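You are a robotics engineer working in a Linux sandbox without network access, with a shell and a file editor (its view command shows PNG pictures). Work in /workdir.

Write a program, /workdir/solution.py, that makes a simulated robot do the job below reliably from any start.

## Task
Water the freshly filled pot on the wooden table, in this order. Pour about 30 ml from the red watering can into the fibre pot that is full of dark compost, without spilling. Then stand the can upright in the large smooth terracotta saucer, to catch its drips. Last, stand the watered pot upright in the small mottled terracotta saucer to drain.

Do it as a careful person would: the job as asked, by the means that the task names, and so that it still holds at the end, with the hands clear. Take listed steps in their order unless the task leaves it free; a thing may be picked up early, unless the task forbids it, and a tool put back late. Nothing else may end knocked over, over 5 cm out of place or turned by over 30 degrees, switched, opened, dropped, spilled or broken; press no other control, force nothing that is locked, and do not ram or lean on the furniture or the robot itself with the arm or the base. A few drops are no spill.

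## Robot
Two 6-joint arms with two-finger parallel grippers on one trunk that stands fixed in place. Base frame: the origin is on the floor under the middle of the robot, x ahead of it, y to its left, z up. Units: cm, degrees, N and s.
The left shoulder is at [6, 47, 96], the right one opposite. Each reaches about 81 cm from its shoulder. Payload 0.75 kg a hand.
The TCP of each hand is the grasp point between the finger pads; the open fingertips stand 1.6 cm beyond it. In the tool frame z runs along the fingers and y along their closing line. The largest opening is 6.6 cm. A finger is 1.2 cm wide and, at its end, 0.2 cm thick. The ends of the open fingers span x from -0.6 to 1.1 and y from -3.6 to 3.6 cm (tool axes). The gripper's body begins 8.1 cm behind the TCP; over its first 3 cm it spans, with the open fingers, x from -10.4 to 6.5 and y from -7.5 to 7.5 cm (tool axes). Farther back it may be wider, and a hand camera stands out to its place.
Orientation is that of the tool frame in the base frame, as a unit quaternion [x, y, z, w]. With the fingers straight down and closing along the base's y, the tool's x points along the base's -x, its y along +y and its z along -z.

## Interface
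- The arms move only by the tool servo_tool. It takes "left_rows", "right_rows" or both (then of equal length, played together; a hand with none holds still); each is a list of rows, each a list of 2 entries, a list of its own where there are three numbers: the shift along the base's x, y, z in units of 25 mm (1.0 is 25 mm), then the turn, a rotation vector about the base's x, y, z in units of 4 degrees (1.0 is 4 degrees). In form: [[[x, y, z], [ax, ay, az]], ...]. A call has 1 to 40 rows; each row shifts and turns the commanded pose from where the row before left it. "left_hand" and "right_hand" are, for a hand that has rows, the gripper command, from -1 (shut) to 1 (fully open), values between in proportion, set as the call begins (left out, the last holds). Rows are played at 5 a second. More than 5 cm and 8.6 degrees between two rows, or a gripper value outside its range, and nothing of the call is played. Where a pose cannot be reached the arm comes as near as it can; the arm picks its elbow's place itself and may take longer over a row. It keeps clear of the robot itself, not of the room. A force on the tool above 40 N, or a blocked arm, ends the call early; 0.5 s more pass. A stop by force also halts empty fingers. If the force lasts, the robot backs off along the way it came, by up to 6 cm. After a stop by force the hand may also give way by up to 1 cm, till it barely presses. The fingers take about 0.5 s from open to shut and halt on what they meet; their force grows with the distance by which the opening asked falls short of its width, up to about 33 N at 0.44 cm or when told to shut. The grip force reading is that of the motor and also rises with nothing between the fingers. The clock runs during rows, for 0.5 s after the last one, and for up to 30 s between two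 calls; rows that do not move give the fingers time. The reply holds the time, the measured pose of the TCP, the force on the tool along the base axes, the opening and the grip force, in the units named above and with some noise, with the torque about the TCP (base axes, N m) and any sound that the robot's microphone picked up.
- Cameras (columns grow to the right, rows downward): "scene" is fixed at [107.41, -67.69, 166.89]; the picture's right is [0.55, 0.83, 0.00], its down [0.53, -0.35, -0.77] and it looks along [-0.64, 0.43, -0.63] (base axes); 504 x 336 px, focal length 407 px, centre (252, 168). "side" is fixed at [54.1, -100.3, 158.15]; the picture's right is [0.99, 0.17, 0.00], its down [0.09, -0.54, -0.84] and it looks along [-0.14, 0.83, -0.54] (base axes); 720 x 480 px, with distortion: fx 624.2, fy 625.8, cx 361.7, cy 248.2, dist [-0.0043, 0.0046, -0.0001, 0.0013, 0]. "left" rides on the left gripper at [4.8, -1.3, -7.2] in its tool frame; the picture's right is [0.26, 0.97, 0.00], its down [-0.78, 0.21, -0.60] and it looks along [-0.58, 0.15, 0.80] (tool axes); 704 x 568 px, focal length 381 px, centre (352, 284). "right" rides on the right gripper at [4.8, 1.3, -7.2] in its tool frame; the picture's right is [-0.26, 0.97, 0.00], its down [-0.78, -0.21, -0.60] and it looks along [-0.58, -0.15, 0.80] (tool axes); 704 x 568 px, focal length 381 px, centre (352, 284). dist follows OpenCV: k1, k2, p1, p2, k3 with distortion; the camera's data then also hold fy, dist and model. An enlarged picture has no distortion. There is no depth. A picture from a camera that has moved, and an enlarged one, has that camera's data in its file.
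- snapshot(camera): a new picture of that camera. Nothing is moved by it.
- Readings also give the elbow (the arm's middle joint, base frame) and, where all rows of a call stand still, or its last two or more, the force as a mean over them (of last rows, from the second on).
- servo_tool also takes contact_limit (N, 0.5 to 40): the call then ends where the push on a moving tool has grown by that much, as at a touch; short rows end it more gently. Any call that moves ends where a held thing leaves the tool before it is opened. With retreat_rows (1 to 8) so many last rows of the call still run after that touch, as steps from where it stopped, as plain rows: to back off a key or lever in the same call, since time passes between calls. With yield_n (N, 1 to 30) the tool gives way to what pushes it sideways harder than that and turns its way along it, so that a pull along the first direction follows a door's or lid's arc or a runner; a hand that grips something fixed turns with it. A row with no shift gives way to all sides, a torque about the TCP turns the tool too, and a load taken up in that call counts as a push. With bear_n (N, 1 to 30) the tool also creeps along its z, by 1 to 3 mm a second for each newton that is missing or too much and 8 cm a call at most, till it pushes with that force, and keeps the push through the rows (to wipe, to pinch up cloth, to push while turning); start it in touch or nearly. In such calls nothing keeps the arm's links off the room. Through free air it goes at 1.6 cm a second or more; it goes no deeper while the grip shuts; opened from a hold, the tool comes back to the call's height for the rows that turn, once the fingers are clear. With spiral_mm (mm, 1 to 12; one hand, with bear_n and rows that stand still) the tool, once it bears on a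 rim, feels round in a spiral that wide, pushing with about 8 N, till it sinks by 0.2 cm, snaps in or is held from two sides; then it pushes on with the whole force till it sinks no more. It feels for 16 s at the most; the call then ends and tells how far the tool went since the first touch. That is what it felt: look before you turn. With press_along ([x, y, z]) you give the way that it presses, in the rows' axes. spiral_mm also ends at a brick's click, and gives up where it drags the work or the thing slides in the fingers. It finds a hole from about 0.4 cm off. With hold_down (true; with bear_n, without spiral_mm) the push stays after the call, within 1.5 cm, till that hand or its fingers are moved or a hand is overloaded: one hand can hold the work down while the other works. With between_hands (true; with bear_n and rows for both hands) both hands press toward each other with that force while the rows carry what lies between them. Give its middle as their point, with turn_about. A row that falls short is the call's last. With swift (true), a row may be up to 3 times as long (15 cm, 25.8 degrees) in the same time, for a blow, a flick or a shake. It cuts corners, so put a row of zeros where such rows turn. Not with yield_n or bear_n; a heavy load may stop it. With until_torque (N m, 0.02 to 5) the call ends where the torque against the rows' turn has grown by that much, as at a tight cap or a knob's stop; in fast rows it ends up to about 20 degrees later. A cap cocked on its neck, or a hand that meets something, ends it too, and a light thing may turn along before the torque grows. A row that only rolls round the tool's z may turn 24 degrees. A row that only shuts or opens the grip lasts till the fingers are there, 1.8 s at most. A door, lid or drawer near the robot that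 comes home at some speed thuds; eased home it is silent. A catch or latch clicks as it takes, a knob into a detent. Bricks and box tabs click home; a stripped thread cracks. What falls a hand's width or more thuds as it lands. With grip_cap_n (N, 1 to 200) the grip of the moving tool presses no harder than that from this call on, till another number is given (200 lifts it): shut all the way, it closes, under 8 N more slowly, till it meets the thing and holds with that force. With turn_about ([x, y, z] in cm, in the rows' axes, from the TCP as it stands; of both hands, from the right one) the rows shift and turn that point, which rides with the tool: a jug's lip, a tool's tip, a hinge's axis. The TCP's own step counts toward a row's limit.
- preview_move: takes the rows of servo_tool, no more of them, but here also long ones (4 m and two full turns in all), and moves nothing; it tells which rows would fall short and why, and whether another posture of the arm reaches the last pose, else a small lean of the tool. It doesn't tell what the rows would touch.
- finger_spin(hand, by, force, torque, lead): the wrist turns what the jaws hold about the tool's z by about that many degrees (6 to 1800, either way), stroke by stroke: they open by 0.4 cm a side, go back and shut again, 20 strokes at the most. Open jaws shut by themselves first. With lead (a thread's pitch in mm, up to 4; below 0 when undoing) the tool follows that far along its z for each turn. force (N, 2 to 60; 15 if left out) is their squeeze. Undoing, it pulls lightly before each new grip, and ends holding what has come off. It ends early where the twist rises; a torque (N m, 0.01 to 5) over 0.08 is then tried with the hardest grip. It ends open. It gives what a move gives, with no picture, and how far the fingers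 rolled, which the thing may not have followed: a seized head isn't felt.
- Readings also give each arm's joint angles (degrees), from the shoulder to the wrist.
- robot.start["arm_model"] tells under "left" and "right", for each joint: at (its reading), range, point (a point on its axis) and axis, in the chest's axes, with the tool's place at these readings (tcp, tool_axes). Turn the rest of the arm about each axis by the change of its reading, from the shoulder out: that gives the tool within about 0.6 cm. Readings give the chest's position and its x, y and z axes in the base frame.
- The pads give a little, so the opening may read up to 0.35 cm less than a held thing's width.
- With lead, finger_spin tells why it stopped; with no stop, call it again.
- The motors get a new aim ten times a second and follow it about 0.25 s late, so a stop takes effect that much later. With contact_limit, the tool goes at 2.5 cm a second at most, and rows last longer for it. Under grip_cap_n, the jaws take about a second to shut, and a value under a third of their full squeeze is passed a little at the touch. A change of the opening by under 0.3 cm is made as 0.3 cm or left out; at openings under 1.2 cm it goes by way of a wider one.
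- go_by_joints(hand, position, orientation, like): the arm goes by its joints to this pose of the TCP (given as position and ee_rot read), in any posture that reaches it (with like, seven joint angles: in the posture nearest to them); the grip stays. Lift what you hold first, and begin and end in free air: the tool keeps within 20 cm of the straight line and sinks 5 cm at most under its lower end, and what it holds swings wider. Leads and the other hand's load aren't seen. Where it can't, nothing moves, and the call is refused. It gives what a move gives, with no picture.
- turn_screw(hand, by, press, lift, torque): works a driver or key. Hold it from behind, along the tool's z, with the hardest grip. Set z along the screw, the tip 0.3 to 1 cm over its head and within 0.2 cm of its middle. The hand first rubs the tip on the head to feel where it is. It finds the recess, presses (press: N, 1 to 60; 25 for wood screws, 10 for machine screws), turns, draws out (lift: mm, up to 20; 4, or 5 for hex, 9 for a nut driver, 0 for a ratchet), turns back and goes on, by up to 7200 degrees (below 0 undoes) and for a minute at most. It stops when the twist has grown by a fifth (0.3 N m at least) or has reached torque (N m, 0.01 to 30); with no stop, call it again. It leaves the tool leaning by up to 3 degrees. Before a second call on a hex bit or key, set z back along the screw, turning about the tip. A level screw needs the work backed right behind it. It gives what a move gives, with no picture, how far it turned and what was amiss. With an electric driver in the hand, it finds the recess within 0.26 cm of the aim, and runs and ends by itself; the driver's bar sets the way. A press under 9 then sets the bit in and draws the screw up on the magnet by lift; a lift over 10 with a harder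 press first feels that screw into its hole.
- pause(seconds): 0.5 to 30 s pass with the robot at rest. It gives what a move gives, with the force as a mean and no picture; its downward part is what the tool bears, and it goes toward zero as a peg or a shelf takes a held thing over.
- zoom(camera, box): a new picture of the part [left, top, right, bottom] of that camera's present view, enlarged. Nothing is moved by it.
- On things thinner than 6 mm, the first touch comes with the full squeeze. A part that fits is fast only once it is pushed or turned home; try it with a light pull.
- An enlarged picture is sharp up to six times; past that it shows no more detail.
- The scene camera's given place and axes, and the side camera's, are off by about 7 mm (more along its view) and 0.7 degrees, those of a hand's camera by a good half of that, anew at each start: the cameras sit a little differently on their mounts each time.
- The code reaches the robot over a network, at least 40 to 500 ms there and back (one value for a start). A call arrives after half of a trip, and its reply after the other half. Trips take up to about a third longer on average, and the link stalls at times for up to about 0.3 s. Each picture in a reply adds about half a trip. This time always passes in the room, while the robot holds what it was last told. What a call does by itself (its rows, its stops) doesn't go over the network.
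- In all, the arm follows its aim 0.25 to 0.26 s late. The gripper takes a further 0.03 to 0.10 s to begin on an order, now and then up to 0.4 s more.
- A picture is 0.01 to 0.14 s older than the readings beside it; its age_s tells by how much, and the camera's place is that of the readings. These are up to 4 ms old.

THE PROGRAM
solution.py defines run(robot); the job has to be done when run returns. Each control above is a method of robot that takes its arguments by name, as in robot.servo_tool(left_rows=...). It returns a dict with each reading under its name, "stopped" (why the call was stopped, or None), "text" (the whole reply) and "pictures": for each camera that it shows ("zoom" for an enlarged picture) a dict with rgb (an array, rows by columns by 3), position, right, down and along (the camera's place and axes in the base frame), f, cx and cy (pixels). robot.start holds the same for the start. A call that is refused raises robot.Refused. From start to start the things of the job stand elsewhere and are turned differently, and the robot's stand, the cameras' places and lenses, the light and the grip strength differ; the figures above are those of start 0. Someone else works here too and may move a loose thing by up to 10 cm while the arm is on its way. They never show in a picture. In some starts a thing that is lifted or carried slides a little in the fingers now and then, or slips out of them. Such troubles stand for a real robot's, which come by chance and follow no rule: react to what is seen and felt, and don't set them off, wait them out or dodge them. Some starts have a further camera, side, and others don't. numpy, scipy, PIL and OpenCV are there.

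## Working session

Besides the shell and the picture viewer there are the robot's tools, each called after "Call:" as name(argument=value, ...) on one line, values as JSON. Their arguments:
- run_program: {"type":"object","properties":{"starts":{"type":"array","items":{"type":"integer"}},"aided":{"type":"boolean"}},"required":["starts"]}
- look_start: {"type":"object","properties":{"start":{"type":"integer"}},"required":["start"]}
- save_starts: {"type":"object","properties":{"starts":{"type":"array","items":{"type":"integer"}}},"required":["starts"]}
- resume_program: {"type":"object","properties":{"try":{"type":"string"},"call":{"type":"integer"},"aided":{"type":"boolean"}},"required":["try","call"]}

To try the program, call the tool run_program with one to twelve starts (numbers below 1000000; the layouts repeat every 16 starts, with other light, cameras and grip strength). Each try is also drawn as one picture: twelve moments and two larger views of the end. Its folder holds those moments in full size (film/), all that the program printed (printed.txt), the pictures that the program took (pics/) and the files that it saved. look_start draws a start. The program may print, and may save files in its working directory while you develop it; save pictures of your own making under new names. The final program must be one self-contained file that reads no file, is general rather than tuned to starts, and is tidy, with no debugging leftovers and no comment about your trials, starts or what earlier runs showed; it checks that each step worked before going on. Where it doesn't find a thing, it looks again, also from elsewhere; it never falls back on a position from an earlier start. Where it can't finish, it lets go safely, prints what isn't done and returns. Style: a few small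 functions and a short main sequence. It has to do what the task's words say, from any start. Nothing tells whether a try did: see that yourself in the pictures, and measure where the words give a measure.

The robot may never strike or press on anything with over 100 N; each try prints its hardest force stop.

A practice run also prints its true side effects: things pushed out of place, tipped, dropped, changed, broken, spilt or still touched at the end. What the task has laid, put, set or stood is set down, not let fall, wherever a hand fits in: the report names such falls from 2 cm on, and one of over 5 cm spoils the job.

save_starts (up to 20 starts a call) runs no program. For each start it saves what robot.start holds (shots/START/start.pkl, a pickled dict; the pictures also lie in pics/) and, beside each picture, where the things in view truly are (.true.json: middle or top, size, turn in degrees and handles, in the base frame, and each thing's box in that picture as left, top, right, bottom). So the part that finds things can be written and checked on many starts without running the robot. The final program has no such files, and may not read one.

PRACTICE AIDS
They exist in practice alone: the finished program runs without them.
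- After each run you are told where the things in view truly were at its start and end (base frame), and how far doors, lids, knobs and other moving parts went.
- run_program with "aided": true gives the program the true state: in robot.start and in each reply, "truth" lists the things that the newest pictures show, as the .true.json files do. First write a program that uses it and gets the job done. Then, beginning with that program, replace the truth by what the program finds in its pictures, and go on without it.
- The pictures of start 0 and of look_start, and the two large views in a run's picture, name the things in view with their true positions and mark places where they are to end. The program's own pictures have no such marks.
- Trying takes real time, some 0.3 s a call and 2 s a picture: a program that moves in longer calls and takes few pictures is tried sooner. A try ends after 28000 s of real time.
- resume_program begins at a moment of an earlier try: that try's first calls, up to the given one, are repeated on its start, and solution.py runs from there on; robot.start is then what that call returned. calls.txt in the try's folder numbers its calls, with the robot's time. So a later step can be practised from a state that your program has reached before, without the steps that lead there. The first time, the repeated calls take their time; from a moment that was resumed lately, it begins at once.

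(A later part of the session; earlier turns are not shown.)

```bash
cd /workdir; cat src/a_geo.py src/b_things.py src/c_see.py
```

```text
"""Water the filled pot, then stand the can and the pot in their saucers.

The right arm handles the can and the left arm the pot. The arms' readings are
too coarse for fine work, so each hand finds its grasp with its own camera, and
the free hand's camera watches the pour and the setting down. The amount poured
is read from the waterline inside the can.

Lengths are in cm, angles in degrees; poses are 4 x 4 matrices in the base frame.
"""
import collections
import contextlib
import functools

import cv2
import numpy as np
from scipy.interpolate import CubicSpline
from scipy.ndimage import map_coordinates
from scipy.optimize import brentq, minimize
from scipy.spatial.transform import Rotation

DOSE, DOSE_SLACK = 30.0, 2.0        # ml to pour, and how much less will do
TABLE = 85.0                        # height of the table top
WORK_AREA = np.array([[25, -55], [90, 50]])
SURVEY = [(52, y) for y in (10, -20, 28, -5, -35)]   # spots that a hand may look at in search of a thing
UP = np.array([0, 0, 1.0])


class Setback(Exception):
    """A step did not work; it may be tried again."""


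# ---------------------------------------------------------------- geometry

def unit(v):
    v = np.asarray(v, float)
    return v / np.linalg.norm(v, axis=-1, keepdims=True)


def pose(axes, place=(0, 0, 0)):
    T = np.eye(4)
    T[:3, :3], T[:3, 3] = axes, place
    return T


def shift(x=0.0, y=0.0, z=0.0):
    return pose(np.eye(3), (x, y, z))


def turn(x=0.0, y=0.0, z=0.0):
    return pose(cv2.Rodrigues(np.radians([x, y, z]))[0])


def inv(T):
    return pose(T[:3, :3].T, -T[:3, :3].T @ T[:3, 3])


def carry(T, points):
    """Points given in the frame T, expressed in the frame that T is given in."""
    return np.asarray(points, float) @ T[:3, :3].T + T[:3, 3]


def step_between(A, B):
    """The shift and the rotation vector that take pose A to pose B."""
    return B[:3, 3] - A[:3, 3], Rotation.from_matrix(B[:3, :3] @ A[:3, :3].T).as_rotvec(degrees=True)


def stepped(T, move, spin):
    return pose(turn(*spin)[:3, :3] @ T[:3, :3], T[:3, 3] + move)


def distance(A, B):
    return np.linalg.norm(A[:3, 3] - B[:3, 3])


def near(A, B, cm, degrees):
    return distance(A, B) < cm and np.linalg.norm(step_between(A, B)[1]) < degrees


def heading(T):
    return np.degrees(np.arctan2(T[1, 0], T[0, 0]))


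def lean(T, up=UP):
    return np.degrees(np.arccos(np.clip(T[:3, 2] @ up, -1, 1)))


def axes_from(z, y):
    """Right-handed axes with this z, and y as near to the given one as can be."""
    z = unit(z)
    y = unit(y - z * np.dot(y, z))
    return np.c_[np.cross(y, z), y, z]


def stood_up(T, up):
    """The pose T, turned about its origin till its z is along up."""
    return pose(axes_from(up, T[:3, 1]), T[:3, 3])


def oval(a, b, z, count=12):
    t = np.linspace(0, 2 * np.pi, count, endpoint=False)
    return np.c_[a * np.cos(t), b * np.sin(t), np.full(count, z)]


def placed(T, balls):
    return np.c_[carry(T, balls[:, :3]), balls[:, 3]]


def gap(a, b):
    """The least distance between two sets of balls (x, y, z, radius)."""
    return (np.linalg.norm(a[:, None, :3] - b[:, :3], axis=2) - a[:, None, 3] - b[:, 3]).min()


# ---------------------------------------------------------------- shapes of the things

def lathe(profile, per_cm=1.0):
    """A surface grid of level ovals; the profile's rows are (z, half length[, half width])."""
    rows = np.array(profile, float)
    rows = np.vstack([np.linspace(a, b, 1 + int(per_cm * (b[0] - a[0])), endpoint=False)
                      for a, b in zip(rows, rows[1:])] + [rows[-1]])
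    return np.array([oval(row[1], row[-1], row[0], 48) for row in rows])


def tube(knots, count):
    """A surface grid along a curve in the xz plane; knots are (x, z, half depth, half width)."""
    curve, s = CubicSpline(range(len(knots)), knots), np.linspace(0, len(knots) - 1, count)
    section = oval(1, 1, 0, 24)
    return np.array([[x, 0, z] + section[:, :1] * a * [-dz, 0, dx] - section[:, 1:2] * [0, b, 0]
                     for (x, z, a, b), (dx, dz) in zip(curve(s), unit(curve(s, 1)[:, :2]))])


def capped(grid):
    """The grid with both ends folded in, so that their edges show in an outline."""
    def fold(end, next_to_it, scale):
        middle = end.mean(0)
        return [middle + (end - middle) * scale + 0.03 * unit(middle - next_to_it.mean(0))]
    return np.concatenate([fold(grid[0], grid[1], 0.9), fold(grid[0], grid[1], 0.97), grid,
                           fold(grid[-1], grid[-2], 0.97), fold(grid[-1], grid[-2], 0.9)])


def normals(grid):
    along = unit(np.diff(grid, axis=0))
    along = np.concatenate([along[:1], along[1:] + along[:-1], along[-1:]])
    n = unit(np.cross(np.roll(grid, -1, 1) - np.roll(grid, 1, 1), along))
    mid = len(grid) // 2
    return n * np.sign(np.sum(n[mid] * (grid[mid] - grid[mid].mean(0))))


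class Thing:
    """A thing's looks, in a frame whose origin is the middle of its foot.

    patch: the surfaces that show its colour; tint: that colour as log red/green and
    log blue/green; rest: the height its foot stands at; balls: its bulk;
    sure: the share of its outline that has to match a picture.
    """

    def __init__(self, name, grids, tint, balls, rest=TABLE, patch=None, sure=0.6):
        self.name, self.tint, self.rest, self.sure = name, np.array(tint), rest, sure
        self.grids, self.normals, self.patch = grids, [normals(grid) for grid in grids], patch or grids
        self.balls = np.array(balls, float)
        points = np.concatenate([grid.reshape(-1, 3) for grid in grids])
        low, high = points.min(0), points.max(0)
        self.middle, self.size = (low + high) / 2, high - low


CAN_BODY = np.array([[0, 5.62, 3.75], [0.15, 5.89, 4.05], [0.5, 5.99, 4.13], [2, 5.92, 4.08], [6, 5.79, 4.0],
                     [7.2, 5.74, 3.98], [8, 5.56, 3.84], [9, 4.87, 3.38], [10, 4.15, 2.88],
                     [10.52, 3.84, 2.7], [11.03, 3.71, 2.59], [11.16, 3.69, 2.58]])
CAN_HANDLE = [[3.38, 10.53, 0.45, 0.68], [2.69, 13.07, 0.5, 0.77], [1.38, 15.18, 0.51, 0.75],
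              [-1.0, 16.02, 0.57, 0.72], [-3.68, 15.51, 0.53, 0.74], [-5.9, 13.63, 0.5, 0.78],
              [-7.36, 10.6, 0.51, 0.76], [-7.73, 7.19, 0.5, 0.77], [-7.03, 4.41, 0.52, 0.75],
              [-5.71, 2.31, 0.54, 0.76]]
CAN_SPOUT = [[5.09, 2.94, 1.71, 1.32], [9.0, 5.61, 1.01, 0.91], [12.07, 8.54, 0.75, 0.72],
             [14.67, 11.69, 0.59, 0.59], [16.5, 14.12, 0.57, 0.56]]
CAN_STRUT = [[3.4, 10.56, 0.5, 0.23], [11.71, 9.37, 0.51, 0.23]]
CAN_LIP = np.array([16.9, 0, 13.85])        # where the water leaves the spout
CAN_MOUTH = 11.1                            # height of the filling hole
CAN_RIMS = [oval(3.47, 2.38, 11.15, 72)[4:-3] - [0.03, 0, 0],       # of the filling hole and of the spout
            carry(shift(16.5, 0, 14.12) @ turn(y=36), oval(0.43, 0.43, 0, 28))]
CAN = Thing('watering can',
            [capped(lathe(CAN_BODY, 0.6)), tube(CAN_HANDLE, 37), capped(tube(CAN_SPOUT, 21)), tube(CAN_STRUT, 12)],
            (1.05, -0.11),
            [[-2.3, 0, 3.5, 4.6], [2.3, 0, 3.5, 4.6], [0, 0, 8, 4.6], [-6.5, 0, 7, 2.5], [-6, 0, 12, 2.3],
             [-2, 0, 14.5, 2.3], [2, 0, 13.5, 2.3], [8.5, 0, 6, 2.6], [11.5, 0, 8.5, 1.8], [14, 0, 11, 1.6],
             [16, 0, 13.5, 1.3]])

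POT_WALL = [[0, 1.88], [0.3, 2.05], [4.2, 2.69], [4.6, 2.85], [5.4, 3.02], [5.7, 3.12], [5.9, 3.1]]
POT_TOP, POT_MOUTH = 5.85, 2.84
POT_RIM = oval(POT_MOUTH, POT_MOUTH, POT_TOP, 60)
POT = Thing('filled pot', [capped(lathe(POT_WALL, 3))], (0.31, -0.36), [[0, 0, 2, 2.8], [0, 0, 4.2, 3.4]],
            rest=TABLE + 1.5, patch=[lathe([[5.6, 2.5], [5.7, 1.6], [5.8, 0.7]])], sure=0.48)

SAUCER_RIM = np.array([[2.45, 7.42], [2.55, 7.5], [2.72, 7.45], [2.8, 7.3]])
SAUCER_FLOOR = 0.305                        # height of the floor, as a share of the rim's
LARGE_SAUCER, SMALL_SAUCER = (
    Thing(name, [capped(lathe(SAUCER_RIM * scale))], (0.51, -0.39), np.c_[oval(6, 6, 1) * scale, [2] * 12],
          patch=[lathe(np.array([[2.5, 7], [2.55, 5], [2.6, 2.5]]) * scale)], sure=sure)
    for name, scale, sure in (('large saucer', 1.004, 0.72), ('small saucer', 0.752, 0.6)))

FINGER = np.array([[[x, y, z] for x in xs for y in (0, depth)]     # sections; y counts from its inner face
                   for xs, depth, z in (((-0.25, 0.9), 0.15, 1.7), ((-2.3, 2.2), 3.1, -5.5))])
FINGER_END = np.array([[1.15, 4.05, 0.0], [0.82, 3.3, 1.6], [-0.16, 3.27, 1.6], [-0.5, 3.27, 0.0]])


# ---------------------------------------------------------------- seeing

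class View:
    """A picture together with its camera."""

    def __init__(self, picture):
        self.axes = np.array([picture[key] for key in ('right', 'down', 'along')], float)
        self.eye = np.array(picture['position'], float)
        self.f, self.centre = picture['f'], np.array([picture['cx'], picture['cy']])
        self.rgb = cv2.GaussianBlur(np.asarray(picture['rgb'], np.float32), (0, 0), 0.7)
        self.shape = self.rgb.shape[:2]
        logs = np.log(cv2.GaussianBlur(self.rgb, (0, 0), 0.7) + 6)
        self.light, self.tint = logs[..., 1], logs[..., ::2] - logs[..., 1:2]
        self.grey, self.hidden = self.off_tint((0, 0)) < 0.22, np.zeros(self.shape, bool)

    def depth(self, points):
        return (points - self.eye) @ self.axes[2]

    def project(self, points):
        p = (points - self.eye) @ self.axes.T
        return self.centre + self.f * p[..., :2] / np.maximum(p[..., 2:], 0.1)

    def ray(self, pixels):
        p = (np.asarray(pixels) - self.centre) / self.f
        return unit(p @ self.axes[:2] + self.axes[2])

    def at_height(self, pixels, z):
        ray = self.ray(pixels)
        return self.eye + ray * (z - self.eye[2]) / ray[..., 2:]

    def holds(self, pixels, margin=4):
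        return np.all((pixels > margin) & (pixels < np.array(self.shape[::-1]) - margin), axis=-1)

    def cover(self, grids, T):
        """The mask of what the surfaces cover at pose T."""
        mask = np.zeros(self.shape, np.uint8)
        for grid in grids:
            pixels = np.round((np.clip(self.project(carry(T, grid)), -9e3, 9e3) - 0.5) * 8).astype(np.int32)
            for i in range(len(grid) - 1):
                cv2.fillConvexPoly(mask, cv2.convexHull(pixels[i:i + 2].reshape(-1, 2)), 1, 8, 3)
        return mask

    def off_tint(self, tint):
        return np.linalg.norm(self.tint - np.float32(tint), axis=2)

    def coloured(self, thing):
        """The mask of what has the thing's colour."""
        if thing is CAN:
            return self.tint.sum(2) > 0.55
        if thing is POT:
            smooth = cv2.blur(self.tint, (3, 3))
            return (self.light < 3.85) & (smooth[..., 0] - smooth[..., 1] > 0.25) & (smooth[..., 0] < 0.6)
        return (self.off_tint(thing.tint) < 0.15) & (self.light > 3.8)


def grown(mask, size):
    return cv2.dilate(np.uint8(mask), np.ones((size, size))) > 0


def sample(layer, pixels):
    return map_coordinates(layer, [pixels[..., 1] - 0.5, pixels[..., 0] - 0.5], order=1, mode='nearest')


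def on_picture(view, points, outward):
    """The points' pixels, and the outward directions there."""
    return view.project(points), unit(outward @ view.axes[:2].T)


def outline(view, thing, T):
    """Points of the thing's outline at pose T, and the surface normals there."""
    eye, found = carry(inv(T), view.eye), []
    for grid, n in zip(thing.grids, thing.normals):
        data = np.dstack([grid, n, np.sum(n * (grid - eye), 2)])
        for a, b in ((data, np.roll(data, -1, 1)), (data[:-1], data[1:])):
            grazing = a[..., 6] * b[..., 6] < 0
            a, b = a[grazing], b[grazing]
            found.append(a + (b - a) * a[:, 6:] / (a[:, 6:] - b[:, 6:]))
    found = np.concatenate(found)
    points, outward = carry(T, found[:, :3]), found[:, 3:6] @ T[:3, :3].T
    pixels, n = on_picture(view, points, outward)
    free = sample(view.cover(thing.grids, T), pixels + 2.5 * n) == 0
    return points[free], outward[free]


def line_edge(view, points):
    """A line's points, and its normals across the view, to the right of the way it runs."""
    return points, unit(np.cross(points - view.eye, np.gradient(points, axis=0)))


def near_rim(view, rim, T):
    """The rim of an opening where it cuts off the view of what is inside."""
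    points, outward = line_edge(view, carry(T, rim))
    spokes, to_eye = unit(points - points.mean(0)), unit(view.eye - points)
    front = (np.sum(spokes * to_eye, 1) > -0.1) & (to_eye @ unit(np.cross(spokes[0], spokes[1])) > 0.2)
    return points[front], outward[front]


def finger_ends(view, T):
    """The edges of the open fingers' ends, for the tool at pose T."""
    lines = [line_edge(view, carry(T, np.linspace(a, b, 14)[1:-1][::side] * [1, side, 1]))
             for a, b in zip(FINGER_END, FINGER_END[1:]) for side in (1, -1)]
    return tuple(np.concatenate(part) for part in zip(*lines))


def contours(view, thing, T):
    """The thing's kinds of edge: where they lie at a pose, and a layer that falls outward across them."""
    whole = functools.partial(outline, view, thing)
    hidden = view.hidden if thing is CAN else view.hidden | view.coloured(CAN)
    blind = np.where(grown(hidden, 5), np.nan, 0)
    if thing is CAN:
        redness, nearby = view.rgb @ np.float32([1, -2, 1]), grown(view.coloured(CAN), 7)
        redness = blind + np.where(nearby, redness, np.maximum(redness, 0))
        return [(whole, redness)] + [(functools.partial(near_rim, view, rim), -redness) for rim in CAN_RIMS]
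    if thing is POT:
        wall = (view.cover(POT.grids, T) > view.cover(POT.patch, T)) & (view.light > 3.6) & ~view.grey & ~hidden
        tint = np.median(view.tint[wall], 0) if wall.any() else POT.tint
        return [(whole, blind - 200 * view.off_tint(tint)),
                (functools.partial(near_rim, view, POT_RIM), blind - 60 * view.light)]
    shine = cv2.GaussianBlur(cv2.dilate(view.rgb[..., 0], np.ones((7, 7))), (0, 0), 3) + 20
    clay = cv2.GaussianBlur(view.rgb @ np.float32([200, -320, 80]), (0, 0), 0.7) / shine
    return [(whole, blind + clay + 40 * np.log(view.rgb[..., 0] + 6))]


def edge_offsets(layer, pixels, n, reach):
    """How far along n the layer falls most steeply, and whether that is a clear edge."""
    s = np.arange(-reach - 1, reach + 1.01, 0.5)
    values = sample(layer, pixels[:, None] + s[:, None] * n[:, None])
    fall, s = np.nan_to_num(values[:, :-4] - values[:, 4:]) / 2, s[2:-2]
    best = np.argmax(fall * np.exp(-0.5 * (s / reach) ** 2), 1)
    inner = np.clip(best, 1, len(s) - 2)
    a, b, c = (fall[np.arange(len(best)), inner + k] for k in (-1, 0, 1))
    fine = np.clip(0.5 * (a - c) / np.minimum(a - 2 * b + c, -1e-6), -1, 1)
    return s[inner] + 0.5 * fine, (b > 5) & (best == inner)


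def edge_misfit(view, kinds, T, reach):
    """For each edge point: its offset in pixels, that offset's slope against a move of the pose,
    whether a clear edge was found, and whether anything stands in the way."""
    parts = []
    for where, layer in kinds:
        points, outward = where(T)
        pixels, n = on_picture(view, points, outward)
        offset, clear = edge_offsets(layer, pixels, n, reach)
        slope = np.stack([np.sum((view.project(points + 0.01 * e) - pixels) * n, 1) * 100 for e in np.eye(3)], 1)
        inside = view.holds(pixels)
        blocked = ~inside | np.isnan(sample(layer, pixels)) | (sample(np.uint8(view.grey), pixels - 2 * n) > 0)
        parts.append((offset, np.c_[slope, np.radians(np.cross(points - T[:3, 3], slope))], clear & inside, blocked))
    return (np.concatenate(part) for part in zip(*parts))


def fit_edges(view, kinds, guess, slack, px_per_cm):
    """The pose at which the edges match the picture, and the share of them that do.

    slack: how far x, y, z and the turns about them may well be from the guess.
    """
    T, stiffness = guess, 1 / np.array(slack) ** 2
    for reach in np.maximum(np.array([1.2, 0.9, 0.6, 0.45, 0.3, 0.2, 0.15, 0.15]) * px_per_cm, 2.5).round():
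        offset, slope, clear, blocked = edge_misfit(view, kinds, T, reach)
        if clear.sum() < 12:
            return guess, 0.0
        weight = clear / (1 + (offset / (0.3 * reach)) ** 2) / (0.5 * reach) ** 2
        change = np.linalg.solve(slope.T @ (slope * weight[:, None]) + np.diag(stiffness),
                                 slope.T @ (weight * offset) + stiffness * np.concatenate(step_between(T, guess)))
        T = stepped(T, change[:3], change[3:])
    matched = clear & (abs(offset) < max(1.2, 0.08 * px_per_cm))
    return T, matched.sum() / max(np.sum(matched | ~blocked), 0.35 * len(offset))


def fit(view, thing, guess, slack):
    if not view.cover(thing.patch, guess).any():
        return guess, 0.0
    px_per_cm = view.f / max(np.linalg.norm(carry(guess, thing.middle) - view.eye), 8)
    return fit_edges(view, contours(view, thing, guess), guess, slack, px_per_cm)


def slide_onto(view, thing, T, reach, rise):
    """Pose T shifted, by up to reach on the level and rise in height, till the thing's colour fills it
    and does not spill over; and how well it then does, up to 1."""
    inside = carry(T, np.concatenate([grid.reshape(-1, 3) for grid in thing.patch]))
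    if thing is POT:
        outside = carry(T, oval(POT_MOUTH + 0.35, POT_MOUTH + 0.35, POT_TOP, 60))
    else:
        points, outward = outline(view, thing, T)
        inside = np.vstack([inside[::len(inside) // len(points) + 1], points - 0.3 * outward])
        outside = points + 0.6 * outward
    inside, outside = (p[::len(p) // 120 + 1] for p in (inside, outside))
    field = np.pad(np.where(view.hidden, 0, 2.0 * view.coloured(thing) - 1), 1)

    def colour(points):
        pixels = np.clip(view.project(points) + 1, 0, np.array(field.shape[::-1]) - 1).astype(int)
        return field[pixels[..., 1], pixels[..., 0]].mean(1)
    best = np.zeros(3)
    for step, span in ((1, reach), (0.33, 1)):
        level, height = (np.arange(-int(limit / step), int(limit / step) + 1) * step for limit in (span, min(span, rise)))
        shifts = best + np.stack(np.meshgrid(level, level, height), -1).reshape(-1, 3)
        scores = 0.6 * colour(inside + shifts[:, None]) - 0.4 * colour(outside + shifts[:, None])
        best = shifts[np.argmax(scores - 0.008 * np.linalg.norm(shifts * [1, 1, 2], axis=1))]
    return shift(*best) @ T, scores.max()


def guesses(view, thing):
    """Poses on the table at which the thing may stand, the likeliest first."""
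    mask, found = np.uint8(view.coloured(thing) & ~view.hidden), []
    _, _, stats, centres = cv2.connectedComponentsWithStats(cv2.morphologyEx(mask, cv2.MORPH_OPEN, np.ones((3, 3))))
    height = thing.patch[0][..., 2].mean()
    for area, centre in zip(stats[1:, 4], centres[1:]):
        place = view.at_height(centre, thing.rest + height) - height * UP
        if view.depth(place) < 8 or np.any(place[:2] < WORK_AREA[0]) or np.any(place[:2] > WORK_AREA[1]):
            continue
        if 0.2 < area / max(view.cover(thing.patch, shift(*place)).sum(), 100) < 3:
            found += [slide_onto(view, thing, shift(*place) @ turn(z=angle), 0.3 * thing.size[0], 0)
                      for angle in (range(0, 360, 15) if thing is CAN else [0])]
    return [T for T, score in sorted(found, key=lambda item: -item[1])[:3] if score > 0.25]


def pot_in_fingers(view, tool, hold):
    """The held pot's pose in the tool frame, by its silhouette; it may have slid or swung from hold.

    A swing that the hand cannot undo and stay off the table is left out: the pot rights itself as it lands.
    """
    core = cv2.erode(view.cover(POT.grids, tool @ hold), np.ones((61, 61))) > 0
    unlike = cv2.GaussianBlur(view.off_tint(np.median(view.tint[core], 0)), (0, 0), 2)
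    like = np.where(view.hidden | (view.light < 2.8), 0, np.clip((0.17 - unlike) / 0.04, -1, 1))[::2, ::2]
    rings = np.vstack([oval(0.96 * r, 0.96 * r, z, 36) for z, r in POT_WALL])

    def slipped(slip):
        return shift(*slip[:3]) @ turn(y=10 * slip[3]) @ hold

    def misfit(slip):
        hull = cv2.convexHull(np.int32(4 * view.project(carry(tool @ slipped(slip), rings))))
        return 0.001 * slip @ slip - np.sum(like * cv2.fillConvexPoly(np.zeros(like.shape), hull, 1, 8, 3)) / core.sum()
    starts = [0.7 * np.eye(5, 4, -1) + [0, 0, 0, swing] for swing in (0, -2, 2)]
    fits = [minimize(misfit, start[0], method='Nelder-Mead', options={'initial_simplex': start, 'xatol': 0.02})
            for start in starts]
    held = slipped(min(fits, key=lambda result: result.fun).x)
    return stepped(held, 0, (0, min(60 - lean(held, -UP), 0), 0))


# ---------------------------------------------------------------- the water in the can

def outside_cavity(points):
    """Above zero for points, in the can's frame, that lie beyond its inner wall."""
    length, width = (np.interp(points[..., 2], CAN_BODY[2:, 0], CAN_BODY[2:, k] - 0.15) for k in (1, 2))
    return np.hypot(points[..., 0] / length, points[..., 1] / width) - 1


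CELL = 0.2
CAVITY = np.mgrid[-5.9:6:CELL, -4.1:4.2:CELL, 0.3:10:CELL].reshape(3, -1).T
CAVITY = CAVITY[outside_cavity(CAVITY) < 0]


def volume_below(up, level):
    """The ml that the can holds below a plane given in its own frame."""
    return CELL ** 3 * np.clip((level - CAVITY @ up) / CELL + 0.5, 0, 1).sum()


def tilt_for(volume, head):
    """The tilt at which that much water stands head cm above the lip."""
    def excess(tilt):
        up = turn(y=-tilt)[:3, 2]
        return volume_below(up, up @ CAN_LIP + head) - volume
    return brentq(excess, 0, 85, xtol=0.02)


def waterline(view, can):
    """Points, in the can's frame, where the water seen through the filling hole meets the far wall."""
    hole = view.cover([lathe([[CAN_MOUTH - 0.1, 3.2, 2.15], [CAN_MOUTH, 3.2, 2.15]])], can)
    handle = grown(view.cover(CAN.grids[1:2], can), 7)
    water = np.uint8(view.tint[..., 0] < 0.35)
    row, column = np.nonzero((water > cv2.erode(water, np.ones((3, 3)))) & (hole > handle))
    slope = np.gradient(cv2.GaussianBlur(np.float32(water), (0, 0), 2))
    pixels, n = np.c_[column, row] + 0.5, unit(1e-9 - np.c_[slope[1][row, column], slope[0][row, column]])
    offset, clear = edge_offsets(view.rgb @ np.float32([-1, 1, 1]), pixels, n, 3)
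    eye = carry(inv(can), view.eye)
    clear &= n @ unit(view.axes[:2] @ can[:3, 1]) * -np.sign(eye[1]) > 0.75
    rays = view.ray(pixels + offset[:, None] * n)[clear] @ can[:3, :3]
    length = (CAN_MOUTH - eye[2]) / rays[:, 2:]
    for half in 10 * 0.5 ** np.arange(14):
        length += half * (outside_cavity(eye + (length + half) * rays) < 0)[:, None]
    return eye + length * rays


def water_volume(view, can, up):
    """The ml in the can, by its waterline."""
    normal = up @ can[:3, :3]
    heights = waterline(view, can) @ normal
    alike = abs(heights[:, None] - heights) < 0.2
    if alike.sum(1).max(initial=0) < 12:
        raise Setback('the waterline does not show')
    return volume_below(normal, heights[alike[alike.sum(1).argmax()]].mean())
```

```bash
cd /workdir; cat src/d_arm.py src/e_plan.py
```

```text
# ---------------------------------------------------------------- the arms

JOINTS = [0, 1, 3, 4, 5, 6]                             # the readings that belong to real joints
JOINT_AXES = [2, 1, 1, 2, 1, 2]
SAG = np.array([0, 0.185, 0.1, 0.5, 0.4, 0.4])          # degrees that a joint gives per N m of the arm's weight
GIVE = np.array([0, 0.45, 0.2, 1.0, 1.0, 1.0])          # the same per N m of a load
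STICK = np.array([0.11, 0.36, 0.18, 0.15, 0.15, 0.12])  # degrees that it trails by friction
RUB = np.array([0, 0.095, 0.07, 0.05, 0.05, 0.05])      # and so many more per N m
TUCKED = [-10, 75]                                      # shoulder and elbow of an arm that is drawn in
SETTLED = np.array([0.14, 0.16, 0.2, 0.5, 0.5, 0.5])
FINGERS = np.array([[0, y * side, z, r] for side in (1, -1)
                    for y, z, r in ((3.4, 0, 1.6), (3.9, -2.3, 1.6), (4.3, -4.8, 2.1))])
HAND = np.vstack([FINGERS, [[0, 0, -6, 3.5], [0, 5.5, -9.6, 2.6], [0, -5.5, -9.6, 2.6], [0, 0, -10, 3.5],
                            [4.3, 0, -9.3, 2.7], [-4.5, 0, -10.5, 2.5], [-8, 0, -10.3, 3],
                            [0, 0, -14.5, 3.8], [0, 0, -19.5, 4]]])


class Linkage:
    """An arm's kinematics, with the joint angles signed so that both arms are alike."""

    def __init__(self, model, chest):
        shoulder, elbow, wrist = np.array(model['point'])[[1, 3, 5]]
        self.shoulder, self.range = shoulder + chest, np.array(model['range'])[JOINTS]
        self.upper, self.fore, self.hand = np.linalg.norm(np.diff([shoulder, elbow, wrist, model['tcp']], axis=0), axis=1)
        self.sign = np.where(np.equal(JOINT_AXES, 2), np.sign(model['axis'][0][2]), 1)
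        crook = np.degrees(np.arcsin(np.cross(UP, unit(elbow - shoulder)) @ model['axis'][1])) - model['at'][1]
        self.zero = np.array([0, crook, -crook, 0, 0, 0])

    def frames(self, q):
        """The frame after each joint, then the tool's."""
        frames = [shift(*self.shoulder)]
        for length, axis, angle in zip((0, 0, self.upper, 0, self.fore, 0), JOINT_AXES, q + self.zero):
            frames.append(frames[-1] @ shift(z=length) @ turn(*angle * np.eye(3)[axis]))
        return np.array(frames[1:] + [frames[-1] @ shift(z=self.hand)])

    def tool(self, q):
        return self.frames(q)[-1]

    def postures(self, T):
        """The joint angles, with the elbow up, that reach the tool pose T."""
        x, y, z = T[:3, 3] - self.hand * T[:3, 2] - self.shoulder
        cosine = (x * x + y * y + z * z - self.upper ** 2 - self.fore ** 2) / (2 * self.upper * self.fore)
        if abs(cosine) >= 1:
            return []
        bend = np.arccos(cosine)
        lift = np.arctan2(np.hypot(x, y), z) - np.arctan2(np.sin(bend), self.upper / self.fore + cosine)
        arm = np.degrees([np.arctan2(y, x), lift, bend])
        M = (turn(z=arm[0]) @ turn(y=arm[1] + arm[2])).T @ T
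        wrists = ([np.arctan2(s * M[1, 2], s * M[0, 2]), s * np.arccos(np.clip(M[2, 2], -1, 1)),
                   np.arctan2(s * M[2, 1], -s * M[2, 0])] for s in (1, -1))
        return [q for q in (np.r_[arm, np.degrees(wrist)] - self.zero for wrist in wrists) if self.margin(q) > 2]

    def margin(self, q):
        return min((q - self.range[:, 0]).min(), (self.range[:, 1] - q).min())

    def strain(self, q):
        """Small for an easy posture; over 1 near a joint's limit, at full stretch or with a straight wrist."""
        spare_reach = (self.upper + self.fore) * (1 - np.cos(np.radians(q[2] + self.zero[2]) / 2))
        return max(10 / self.margin(q), 3.5 / spare_reach, 20 / (abs(q[4]) + 0.1))

    def line(self, q, goals, about=np.eye(4), step=2.0):
        """The postures, from q on, that take a frame riding with the tool straight through the goals."""
        path = []
        for goal in goals:
            start = self.tool(q) @ about
            move, spin = step_between(start, goal)
            count = 1 + int(max(np.linalg.norm(move), np.linalg.norm(spin) / 2.5) / step)
            for share in np.arange(1, count + 1) / count:
                options = self.postures(stepped(start, move * share, spin * share) @ inv(about))
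                options = [p for p in options if abs(p - q).max() < 30 and p[4] * q[4] > 0]
                if not options:
                    raise Setback('a pose is out of reach')
                q = options[0]
                path.append(q)
        return path

    def balls(self, q):
        frames = self.frames(q)
        forearm = np.linspace(frames[2, :3, 3], frames[4, :3, 3], 5, endpoint=False)
        return np.vstack([placed(frames[-1], HAND), np.c_[forearm, np.full(5, 3.5)]])

    def torques(self, q, load):
        """The N m on each joint from the arm's own weight, and from a load of so many kg below the TCP."""
        frames = self.frames(q)
        places, axes = frames[:, :3, 3], frames[range(6), :3, JOINT_AXES] * -1

        def of(mass, place, last_joint):
            return 0.0981 * mass * np.sum(axes * np.cross(place - places[:6], UP), 1) * (np.arange(6) <= last_joint)
        own = (of(0.8, (places[1] + 2 * places[2]) / 3, 1) + of(0.7, (places[2] + places[4]) / 2, 2)
               + of(0.9, 0.55 * places[4] + 0.45 * places[6], 4))
        return own, of(load[0], carry(frames[-1], load[1]), 5)


class Arm(Linkage):
    """An arm whose moves allow for the sag and the friction of its joints.

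    grip: how it takes the thing it is at; hold: that thing's pose in the tool frame while it is held;
    origin: where it was taken from; bias: how far off level and off the table it stood there by the readings.
    """

    def __init__(self, robot, name, readings):
        super().__init__(robot.start['arm_model'][name], robot.start['chest position'])
        self.robot, self.name, self.readings = robot, name, readings
        self.grip, self.hold, self.origin, self.bias, self.weight_share = None, None, None, np.eye(4), 0.0
        inward = -20 * np.sign(self.shoulder[1])
        self.parked = np.array([inward, *TUCKED, 0, 100, 0])
        self.way, self.trim = np.zeros(6), np.zeros(6)
        self.aim, self.command = self.joints(), self.pose()
        view = View(robot.start['pictures'][name])
        self.camera = inv(self.pose()) @ pose(view.axes.T, view.eye)
        self.field = view.centre / view.f
        self.mount_error, self.mount_score = np.zeros(3), 0.6

    def read(self, what):
        return self.readings[f'{self.name}_{what}']

    def joints(self):
        return np.array(self.read('joint angles'))[JOINTS] * self.sign

    def pose(self):
        return pose(Rotation.from_quat(self.read('ee_rot')).as_matrix(), self.read('position'))

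    def holds(self):
        return self.hold is not None and self.grip.widths[0] < self.read('grip_width') < self.grip.widths[1]

    def bulk(self, q):
        """The balls of the arm and its load."""
        load = [] if self.hold is None else [placed(self.tool(q) @ self.hold, self.grip.thing.balls)]
        return np.vstack([self.balls(q)] + load)

    def lead(self, q):
        """The angles to ask for so that the joints come to rest at q."""
        self.way = np.where(abs(q - self.aim) > 0.02, np.sign(q - self.aim), self.way)
        self.aim = q
        load = (0, np.zeros(3)) if self.hold is None else (self.grip.mass * self.weight_share,
                                                           carry(self.hold, [0, 0, 3.5]))
        own, extra = self.torques(q, load)
        return q - SAG * own - GIVE * extra + self.way * (STICK + RUB * abs(own + extra)) + self.trim

    def call(self, control, **arguments):
        """One call to the robot; a move that is refused, stopped or falls short is a setback."""
        try:
            reply = control(**arguments)
            self.readings.update(reply)
            trouble = reply['stopped'] or next((key for key in reply if 'out of reach' in key), None)
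        except self.robot.Refused as refusal:
            trouble = refusal
        if trouble:
            self.aim, self.command = self.joints(), self.pose()
            raise Setback(f'the {self.name} arm stopped: {trouble}')

    def play(self, path, weight_share=None, **options):
        """Follows the postures, a row each; the share of the load that the arm bears may change on the way."""
        rows, last = [], self.weight_share if weight_share is None else weight_share
        for q, self.weight_share in zip(path, np.linspace(self.weight_share, last, len(path) + 1)[1:]):
            goal = self.tool(self.lead(q))
            move, spin = step_between(self.command, goal)
            count = 1 + int(max(np.linalg.norm(move) / 4.5, np.linalg.norm(spin) / 8))
            rows += [[(move / count / 2.5).tolist(), (spin / count / 4).tolist()]] * count
            self.command = goal
        rows.append([[0, 0, 0], [0, 0, 0]])
        for i in range(0, len(rows), 40):
            self.call(self.robot.servo_tool, **{f'{self.name}_rows': rows[i:i + 40]}, **options)

    def move(self, goal, about=np.eye(4), step=1.0):
        """Goes straight to the goal, then trims the joints till they read as they should."""
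        self.play(self.line(self.aim, [goal], about, step))
        for _ in range(3):
            error = (self.aim - self.joints()) * (abs(self.aim - self.joints()) > SETTLED)
            if not error.any() or near(self.pose(), self.tool(self.aim), 0.22, 0.8):
                break
            self.way = np.clip(self.way + np.sign(error), -1, 1)
            self.trim = np.clip(self.trim + 0.6 * error, -2, 2)
            self.play([self.aim])

    def jump(self, q):
        """Goes to the posture by the joints."""
        self.trim = np.zeros(6)
        q = self.lead(q)
        self.command = self.tool(q)
        self.call(self.robot.go_by_joints, hand=self.name, position=self.command[:3, 3].tolist(),
                  orientation=Rotation.from_matrix(self.command[:3, :3]).as_quat().tolist(),
                  like=np.insert(q * self.sign, 2, 0).tolist())

    def fingers(self, opening, **options):
        self.play([self.aim] * 7, **{f'{self.name}_hand': opening}, **options)

    def look(self):
        """A view from the hand; where the open fingers show well, they tell how the camera sits on its mount."""
        picture = self.robot.snapshot(camera=self.name)['pictures'][self.name]
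        view = View(picture)
        if self.read('grip_width') > 6.5:
            tool = pose(view.axes.T, view.eye) @ inv(self.camera)
            seen, score = fit_edges(view, [(functools.partial(finger_ends, view), -60 * view.light)], tool,
                                    (0.4, 0.4, 0.4, 0.01, 0.01, 0.01), 20)
            if score > self.mount_score:
                self.mount_error, self.mount_score = view.axes @ (tool - seen)[:3, 3], score
        view.eye = view.eye + self.mount_error @ view.axes
        fingers = [(FINGER + [0, self.read('grip_width') / 2, 0]) * [1, side, 1] for side in (1, -1)]
        view.hidden = view.cover(fingers, self.pose()) > 0
        return view


# ---------------------------------------------------------------- planning

Grip = collections.namedtuple('Grip', 'thing grasps opening force widths mass lift')
CAN_GRIP = Grip(CAN, [(shift(-2.9, 0, 15.8) @ turn(y=-16) @ turn(z=skew) @ pose(axes_from([0, side, 0], UP * flip)),
                       abs(skew) / 50 + 0.1 * (flip != side))
                      for side in (1, -1) for flip in (1, -1) for skew in (0, -20, 20)],
                opening=0.15, force=200, widths=(0.2, 1.6), mass=0.35, lift=5.0)
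POT_GRIP = Grip(POT, [(turn(z=angle) @ shift(-0.3, 0, 3.6) @ turn(y=132 - flatter), abs(angle) / 100 + flatter / 4)
                      for angle in range(-75, 76, 15) for flatter in (0, 10)],
                opening=1.0, force=7, widths=(1.0, 6.3), mass=0.08, lift=4.0)
APPROACH = [(14, 1.5), (9.5, 0), (5.5, 0), (-0.3, 0)]   # how far behind and above the grasp the hand halts
POUR_TILTS = (15, 25, 42)                               # safe with any filling, about at rest, the steepest


def pouring(tilt):
    """The can, tilted so far with its lip over the pot, in the pot's frame."""
    T = turn(y=tilt) @ shift(*-CAN_LIP)
    return shift(-2.4, 0, max(POT_TOP + 2.6, 2.2 - carry(T, [5.9, 0, 0])[2])) @ T


def clearance(job, arm, path, spare=()):
    """How far the arm stays from the other arm and from the things on the table, except those to spare."""
    other = job.other(arm)
    spare = [*spare, *(each.grip.thing for each in (arm, other) if each.hold is not None)]
    standing = [placed(T, thing.balls) for thing, T in job.places.items() if thing in (CAN, POT) and thing not in spare]
    obstacles = np.vstack([other.bulk(other.aim), *standing])
    return min(gap(arm.bulk(q), obstacles) for q in path)


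def headroom(balls):
    """How far the balls stay above the clutter, which is low in the work area and may be tall beside it."""
    x, y, z, r = balls.T
    beside = (x + r > WORK_AREA[0, 0] + 8) & ((y - r < WORK_AREA[0, 1] - 15) | (y + r > WORK_AREA[1, 1] + 2))
    return (z - r - TABLE - np.where(beside, 22, 4)).min()


def path_cost(job, arm, path, spare=()):
    """Low for a short and easy path with room around it."""
    room = clearance(job, arm, path[::2] + path[-1:], spare)
    strain = max(arm.strain(q) for q in path)
    if room < 2.5 or strain > job.most_strain():
        raise Setback('there is no clear path')
    return strain ** 2 + 2 / room + len(path) / 40


def ranked(options, plan):
    """The plans that can be made of the options, the cheapest first; a plan is (cost, ...)."""
    plans = []
    for option in options:
        with contextlib.suppress(Setback):
            plans.append(plan(option))
    if not plans:
        raise Setback('no way was found for the arm')
    return sorted(plans, key=lambda item: item[0])


def arc(A, B, centre):
    """Poses from A to B that keep their distance from the centre."""
    a, b = (complex(*(T[:2, 3] - centre[:2])) for T in (A, B))
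    move, spin = step_between(A, B)
    for share in (0.25, 0.5, 0.75, 1):
        T, place = stepped(A, move * share, spin * share), a * (b / a) ** share
        T[:2, 3] = centre[:2] + [place.real, place.imag]
        yield T


def plan_pour(job, arm, q, hold):
    """The cost, the pot's frame turned to the way of pouring, and the path that brings the can there."""
    def plan(angle):
        pot = job.places[POT] @ turn(z=angle)
        path = arm.line(q, arc(arm.tool(q) @ hold, pot @ shift(z=2) @ pouring(0) @ arm.bias, pot[:3, 3]), hold)
        tilts = arm.line(path[-1], [pot @ pouring(tilt) @ arm.bias for tilt in POUR_TILTS], hold)
        return path_cost(job, arm, path + tilts, [CAN, POT]) + job.whim() / 2, pot, path
    return ranked(range(0, 360, 10), plan)[0]


def plan_grasp(job, arm, grip):
    """The tool's pose in the thing's frame, and the posture that the approach begins in."""
    place = job.places[grip.thing]

    def stops(grasp):
        return [place @ shift(z=up) @ grasp @ shift(z=-back) for back, up in APPROACH]

    def plan(option):
        grasp, cost, q = option
        path = arm.line(q, stops(grasp)[1:] + [place @ shift(z=grip.lift) @ grasp])
        cost += path_cost(job, arm, path, [grip.thing]) + abs(q[3]) / 500 + job.whim()
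        if grip.thing is CAN and job.poured < DOSE - DOSE_SLACK:
            cost += plan_pour(job, arm, path[-1], inv(grasp))[0]
        return cost, grasp, q
    arm.bias = np.eye(4)
    return ranked([(grasp, cost, q) for grasp, cost in grip.grasps for q in arm.postures(stops(grasp)[0])], plan)[0][1:]


def drawn_back(tool):
    """The tool's poses on its way back from a thing."""
    return [tool @ shift(z=-9), shift(z=1.5) @ tool @ shift(z=-12)]


def hovering(arm, seat, short):
    """The load's pose at its carrying height, so many cm short of the seat."""
    back = -short * unit((seat @ inv(arm.hold))[:3, 2] * [1, 1, 0])
    return shift(*back[:2], arm.grip.thing.rest + arm.grip.lift - TABLE - 0.7) @ seat


def plan_seat(job, arm, place, short):
    """The load's pose when stood at the place, the path that brings it near there, and the postures after that."""
    thing, start = arm.grip.thing, arm.tool(arm.aim) @ arm.hold
    centre = job.places[POT if thing is CAN else CAN][:3, 3]
    kept_free = placed(job.places[POT], np.array([[-6, 0, 8, 6]]))

    def plan(angle):
        seat = shift(*place) @ turn(z=heading(start) + angle)
        over = hovering(arm, seat @ arm.bias, short)
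        tool = seat @ arm.bias @ inv(arm.hold)
        path = arm.line(arm.aim, arc(start, over, centre), arm.hold)
        sweep = arm.line(path[-1], [tool, *drawn_back(tool)])
        cost = path_cost(job, arm, path + sweep, [POT]) + job.whim()
        if thing is CAN:
            facing = unit((job.other(arm).shoulder - place) * [1, 1, 0]) @ tool[:3, 2]
            return cost - 2 * facing + 5 / max(gap(placed(seat, CAN.balls), kept_free), 0.1), seat, path, sweep
        return cost + abs(angle) / 60, seat, path, sweep
    return ranked(range(-180, 180, 15), plan)[0][1:]


def hidden_share(eye, points, balls):
    """The share of the points that the balls hide, or nearly hide, from the eye."""
    rays, centres = points - eye, balls[:, :3] - eye
    reach = np.clip(unit(rays) @ centres.T, 0, np.linalg.norm(rays, axis=1)[:, None])
    miss = np.linalg.norm(unit(rays)[:, None] * reach[..., None] - centres, axis=2) - balls[:, 3]
    return np.clip(1 - miss.min(1), 0, 1).mean()


def plan_view(job, arm, points, frame, direction, spread, keep_off):
    """Postures that show the points, the best first, and keep off the given balls.

    The camera is to lie from the frame's origin in about this direction, or in its mirror image in y.
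    """
    dice, views = job.dice, []
    for _ in range(4000):
        noise, length = dice.normal(size=3), dice.uniform(19, 45)
        eye = carry(frame, unit(unit(direction) * [1, dice.choice([1, -1]), 1] + noise * spread) * length)
        axes = axes_from(unit(points - eye).mean(0), dice.normal(size=3)) @ turn(*dice.normal((-6, 0), (8, 5)))[:3, :3]
        tool = pose(axes, eye) @ inv(arm.camera)
        for q in arm.postures(tool):
            if arm.strain(q) > job.most_strain():
                continue
            seen = (points - eye) @ axes
            outside = np.any(abs(seen[:, :2] / seen[:, 2:]) > arm.field - 0.15, axis=1).mean()
            hidden = hidden_share(eye, points, np.vstack([placed(tool, FINGERS), job.other(arm).balls(job.other(arm).aim)]))
            balls = arm.balls(q)
            room = min(gap(balls, keep_off), headroom(balls))
            if room > 4.5:
                views.append((0.3 * noise @ noise + length / 12 + 8 * (outside + hidden) + 5 / room
                              + 0.5 * arm.strain(q) ** 2 + abs(q - arm.aim).max() / 150, q))
    return [q for _, q in sorted(views, key=lambda view: view[0])[:8]]


def plan_travel(job, arm, goal):
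    """Postures that lead the free arm to the goal through clear space, no more than 40 degrees apart."""
    def between(postures, step):
        return [q for a, b in zip([arm.aim] + postures, postures)
                for q in np.linspace(a, b, 2 + int(abs(b - a).max() / step))[1:]]

    def room(q):
        return min(clearance(job, arm, [q]), headroom(arm.balls(q)))

    def aside(q):
        return np.clip(job.dice.normal(q, 15), *(arm.range + [5, -5]).T)
    first, last = (np.r_[q[0], TUCKED, q[3:]] for q in (arm.aim, goal))
    needed = min(3.5, room(arm.aim) - 0.5, room(goal) - 0.5)
    detours = [[aside(arm.aim), first, last, aside(goal)] for _ in range(40 * job.setbacks)]
    for way in ([], [first], [last], [first, last], [first, arm.parked, last], *detours):
        if all(room(q) > needed for q in between(way + [goal], 3)):
            return between(way + [goal], 40)
    raise Setback(f'there is no clear way for the {arm.name} arm')
```

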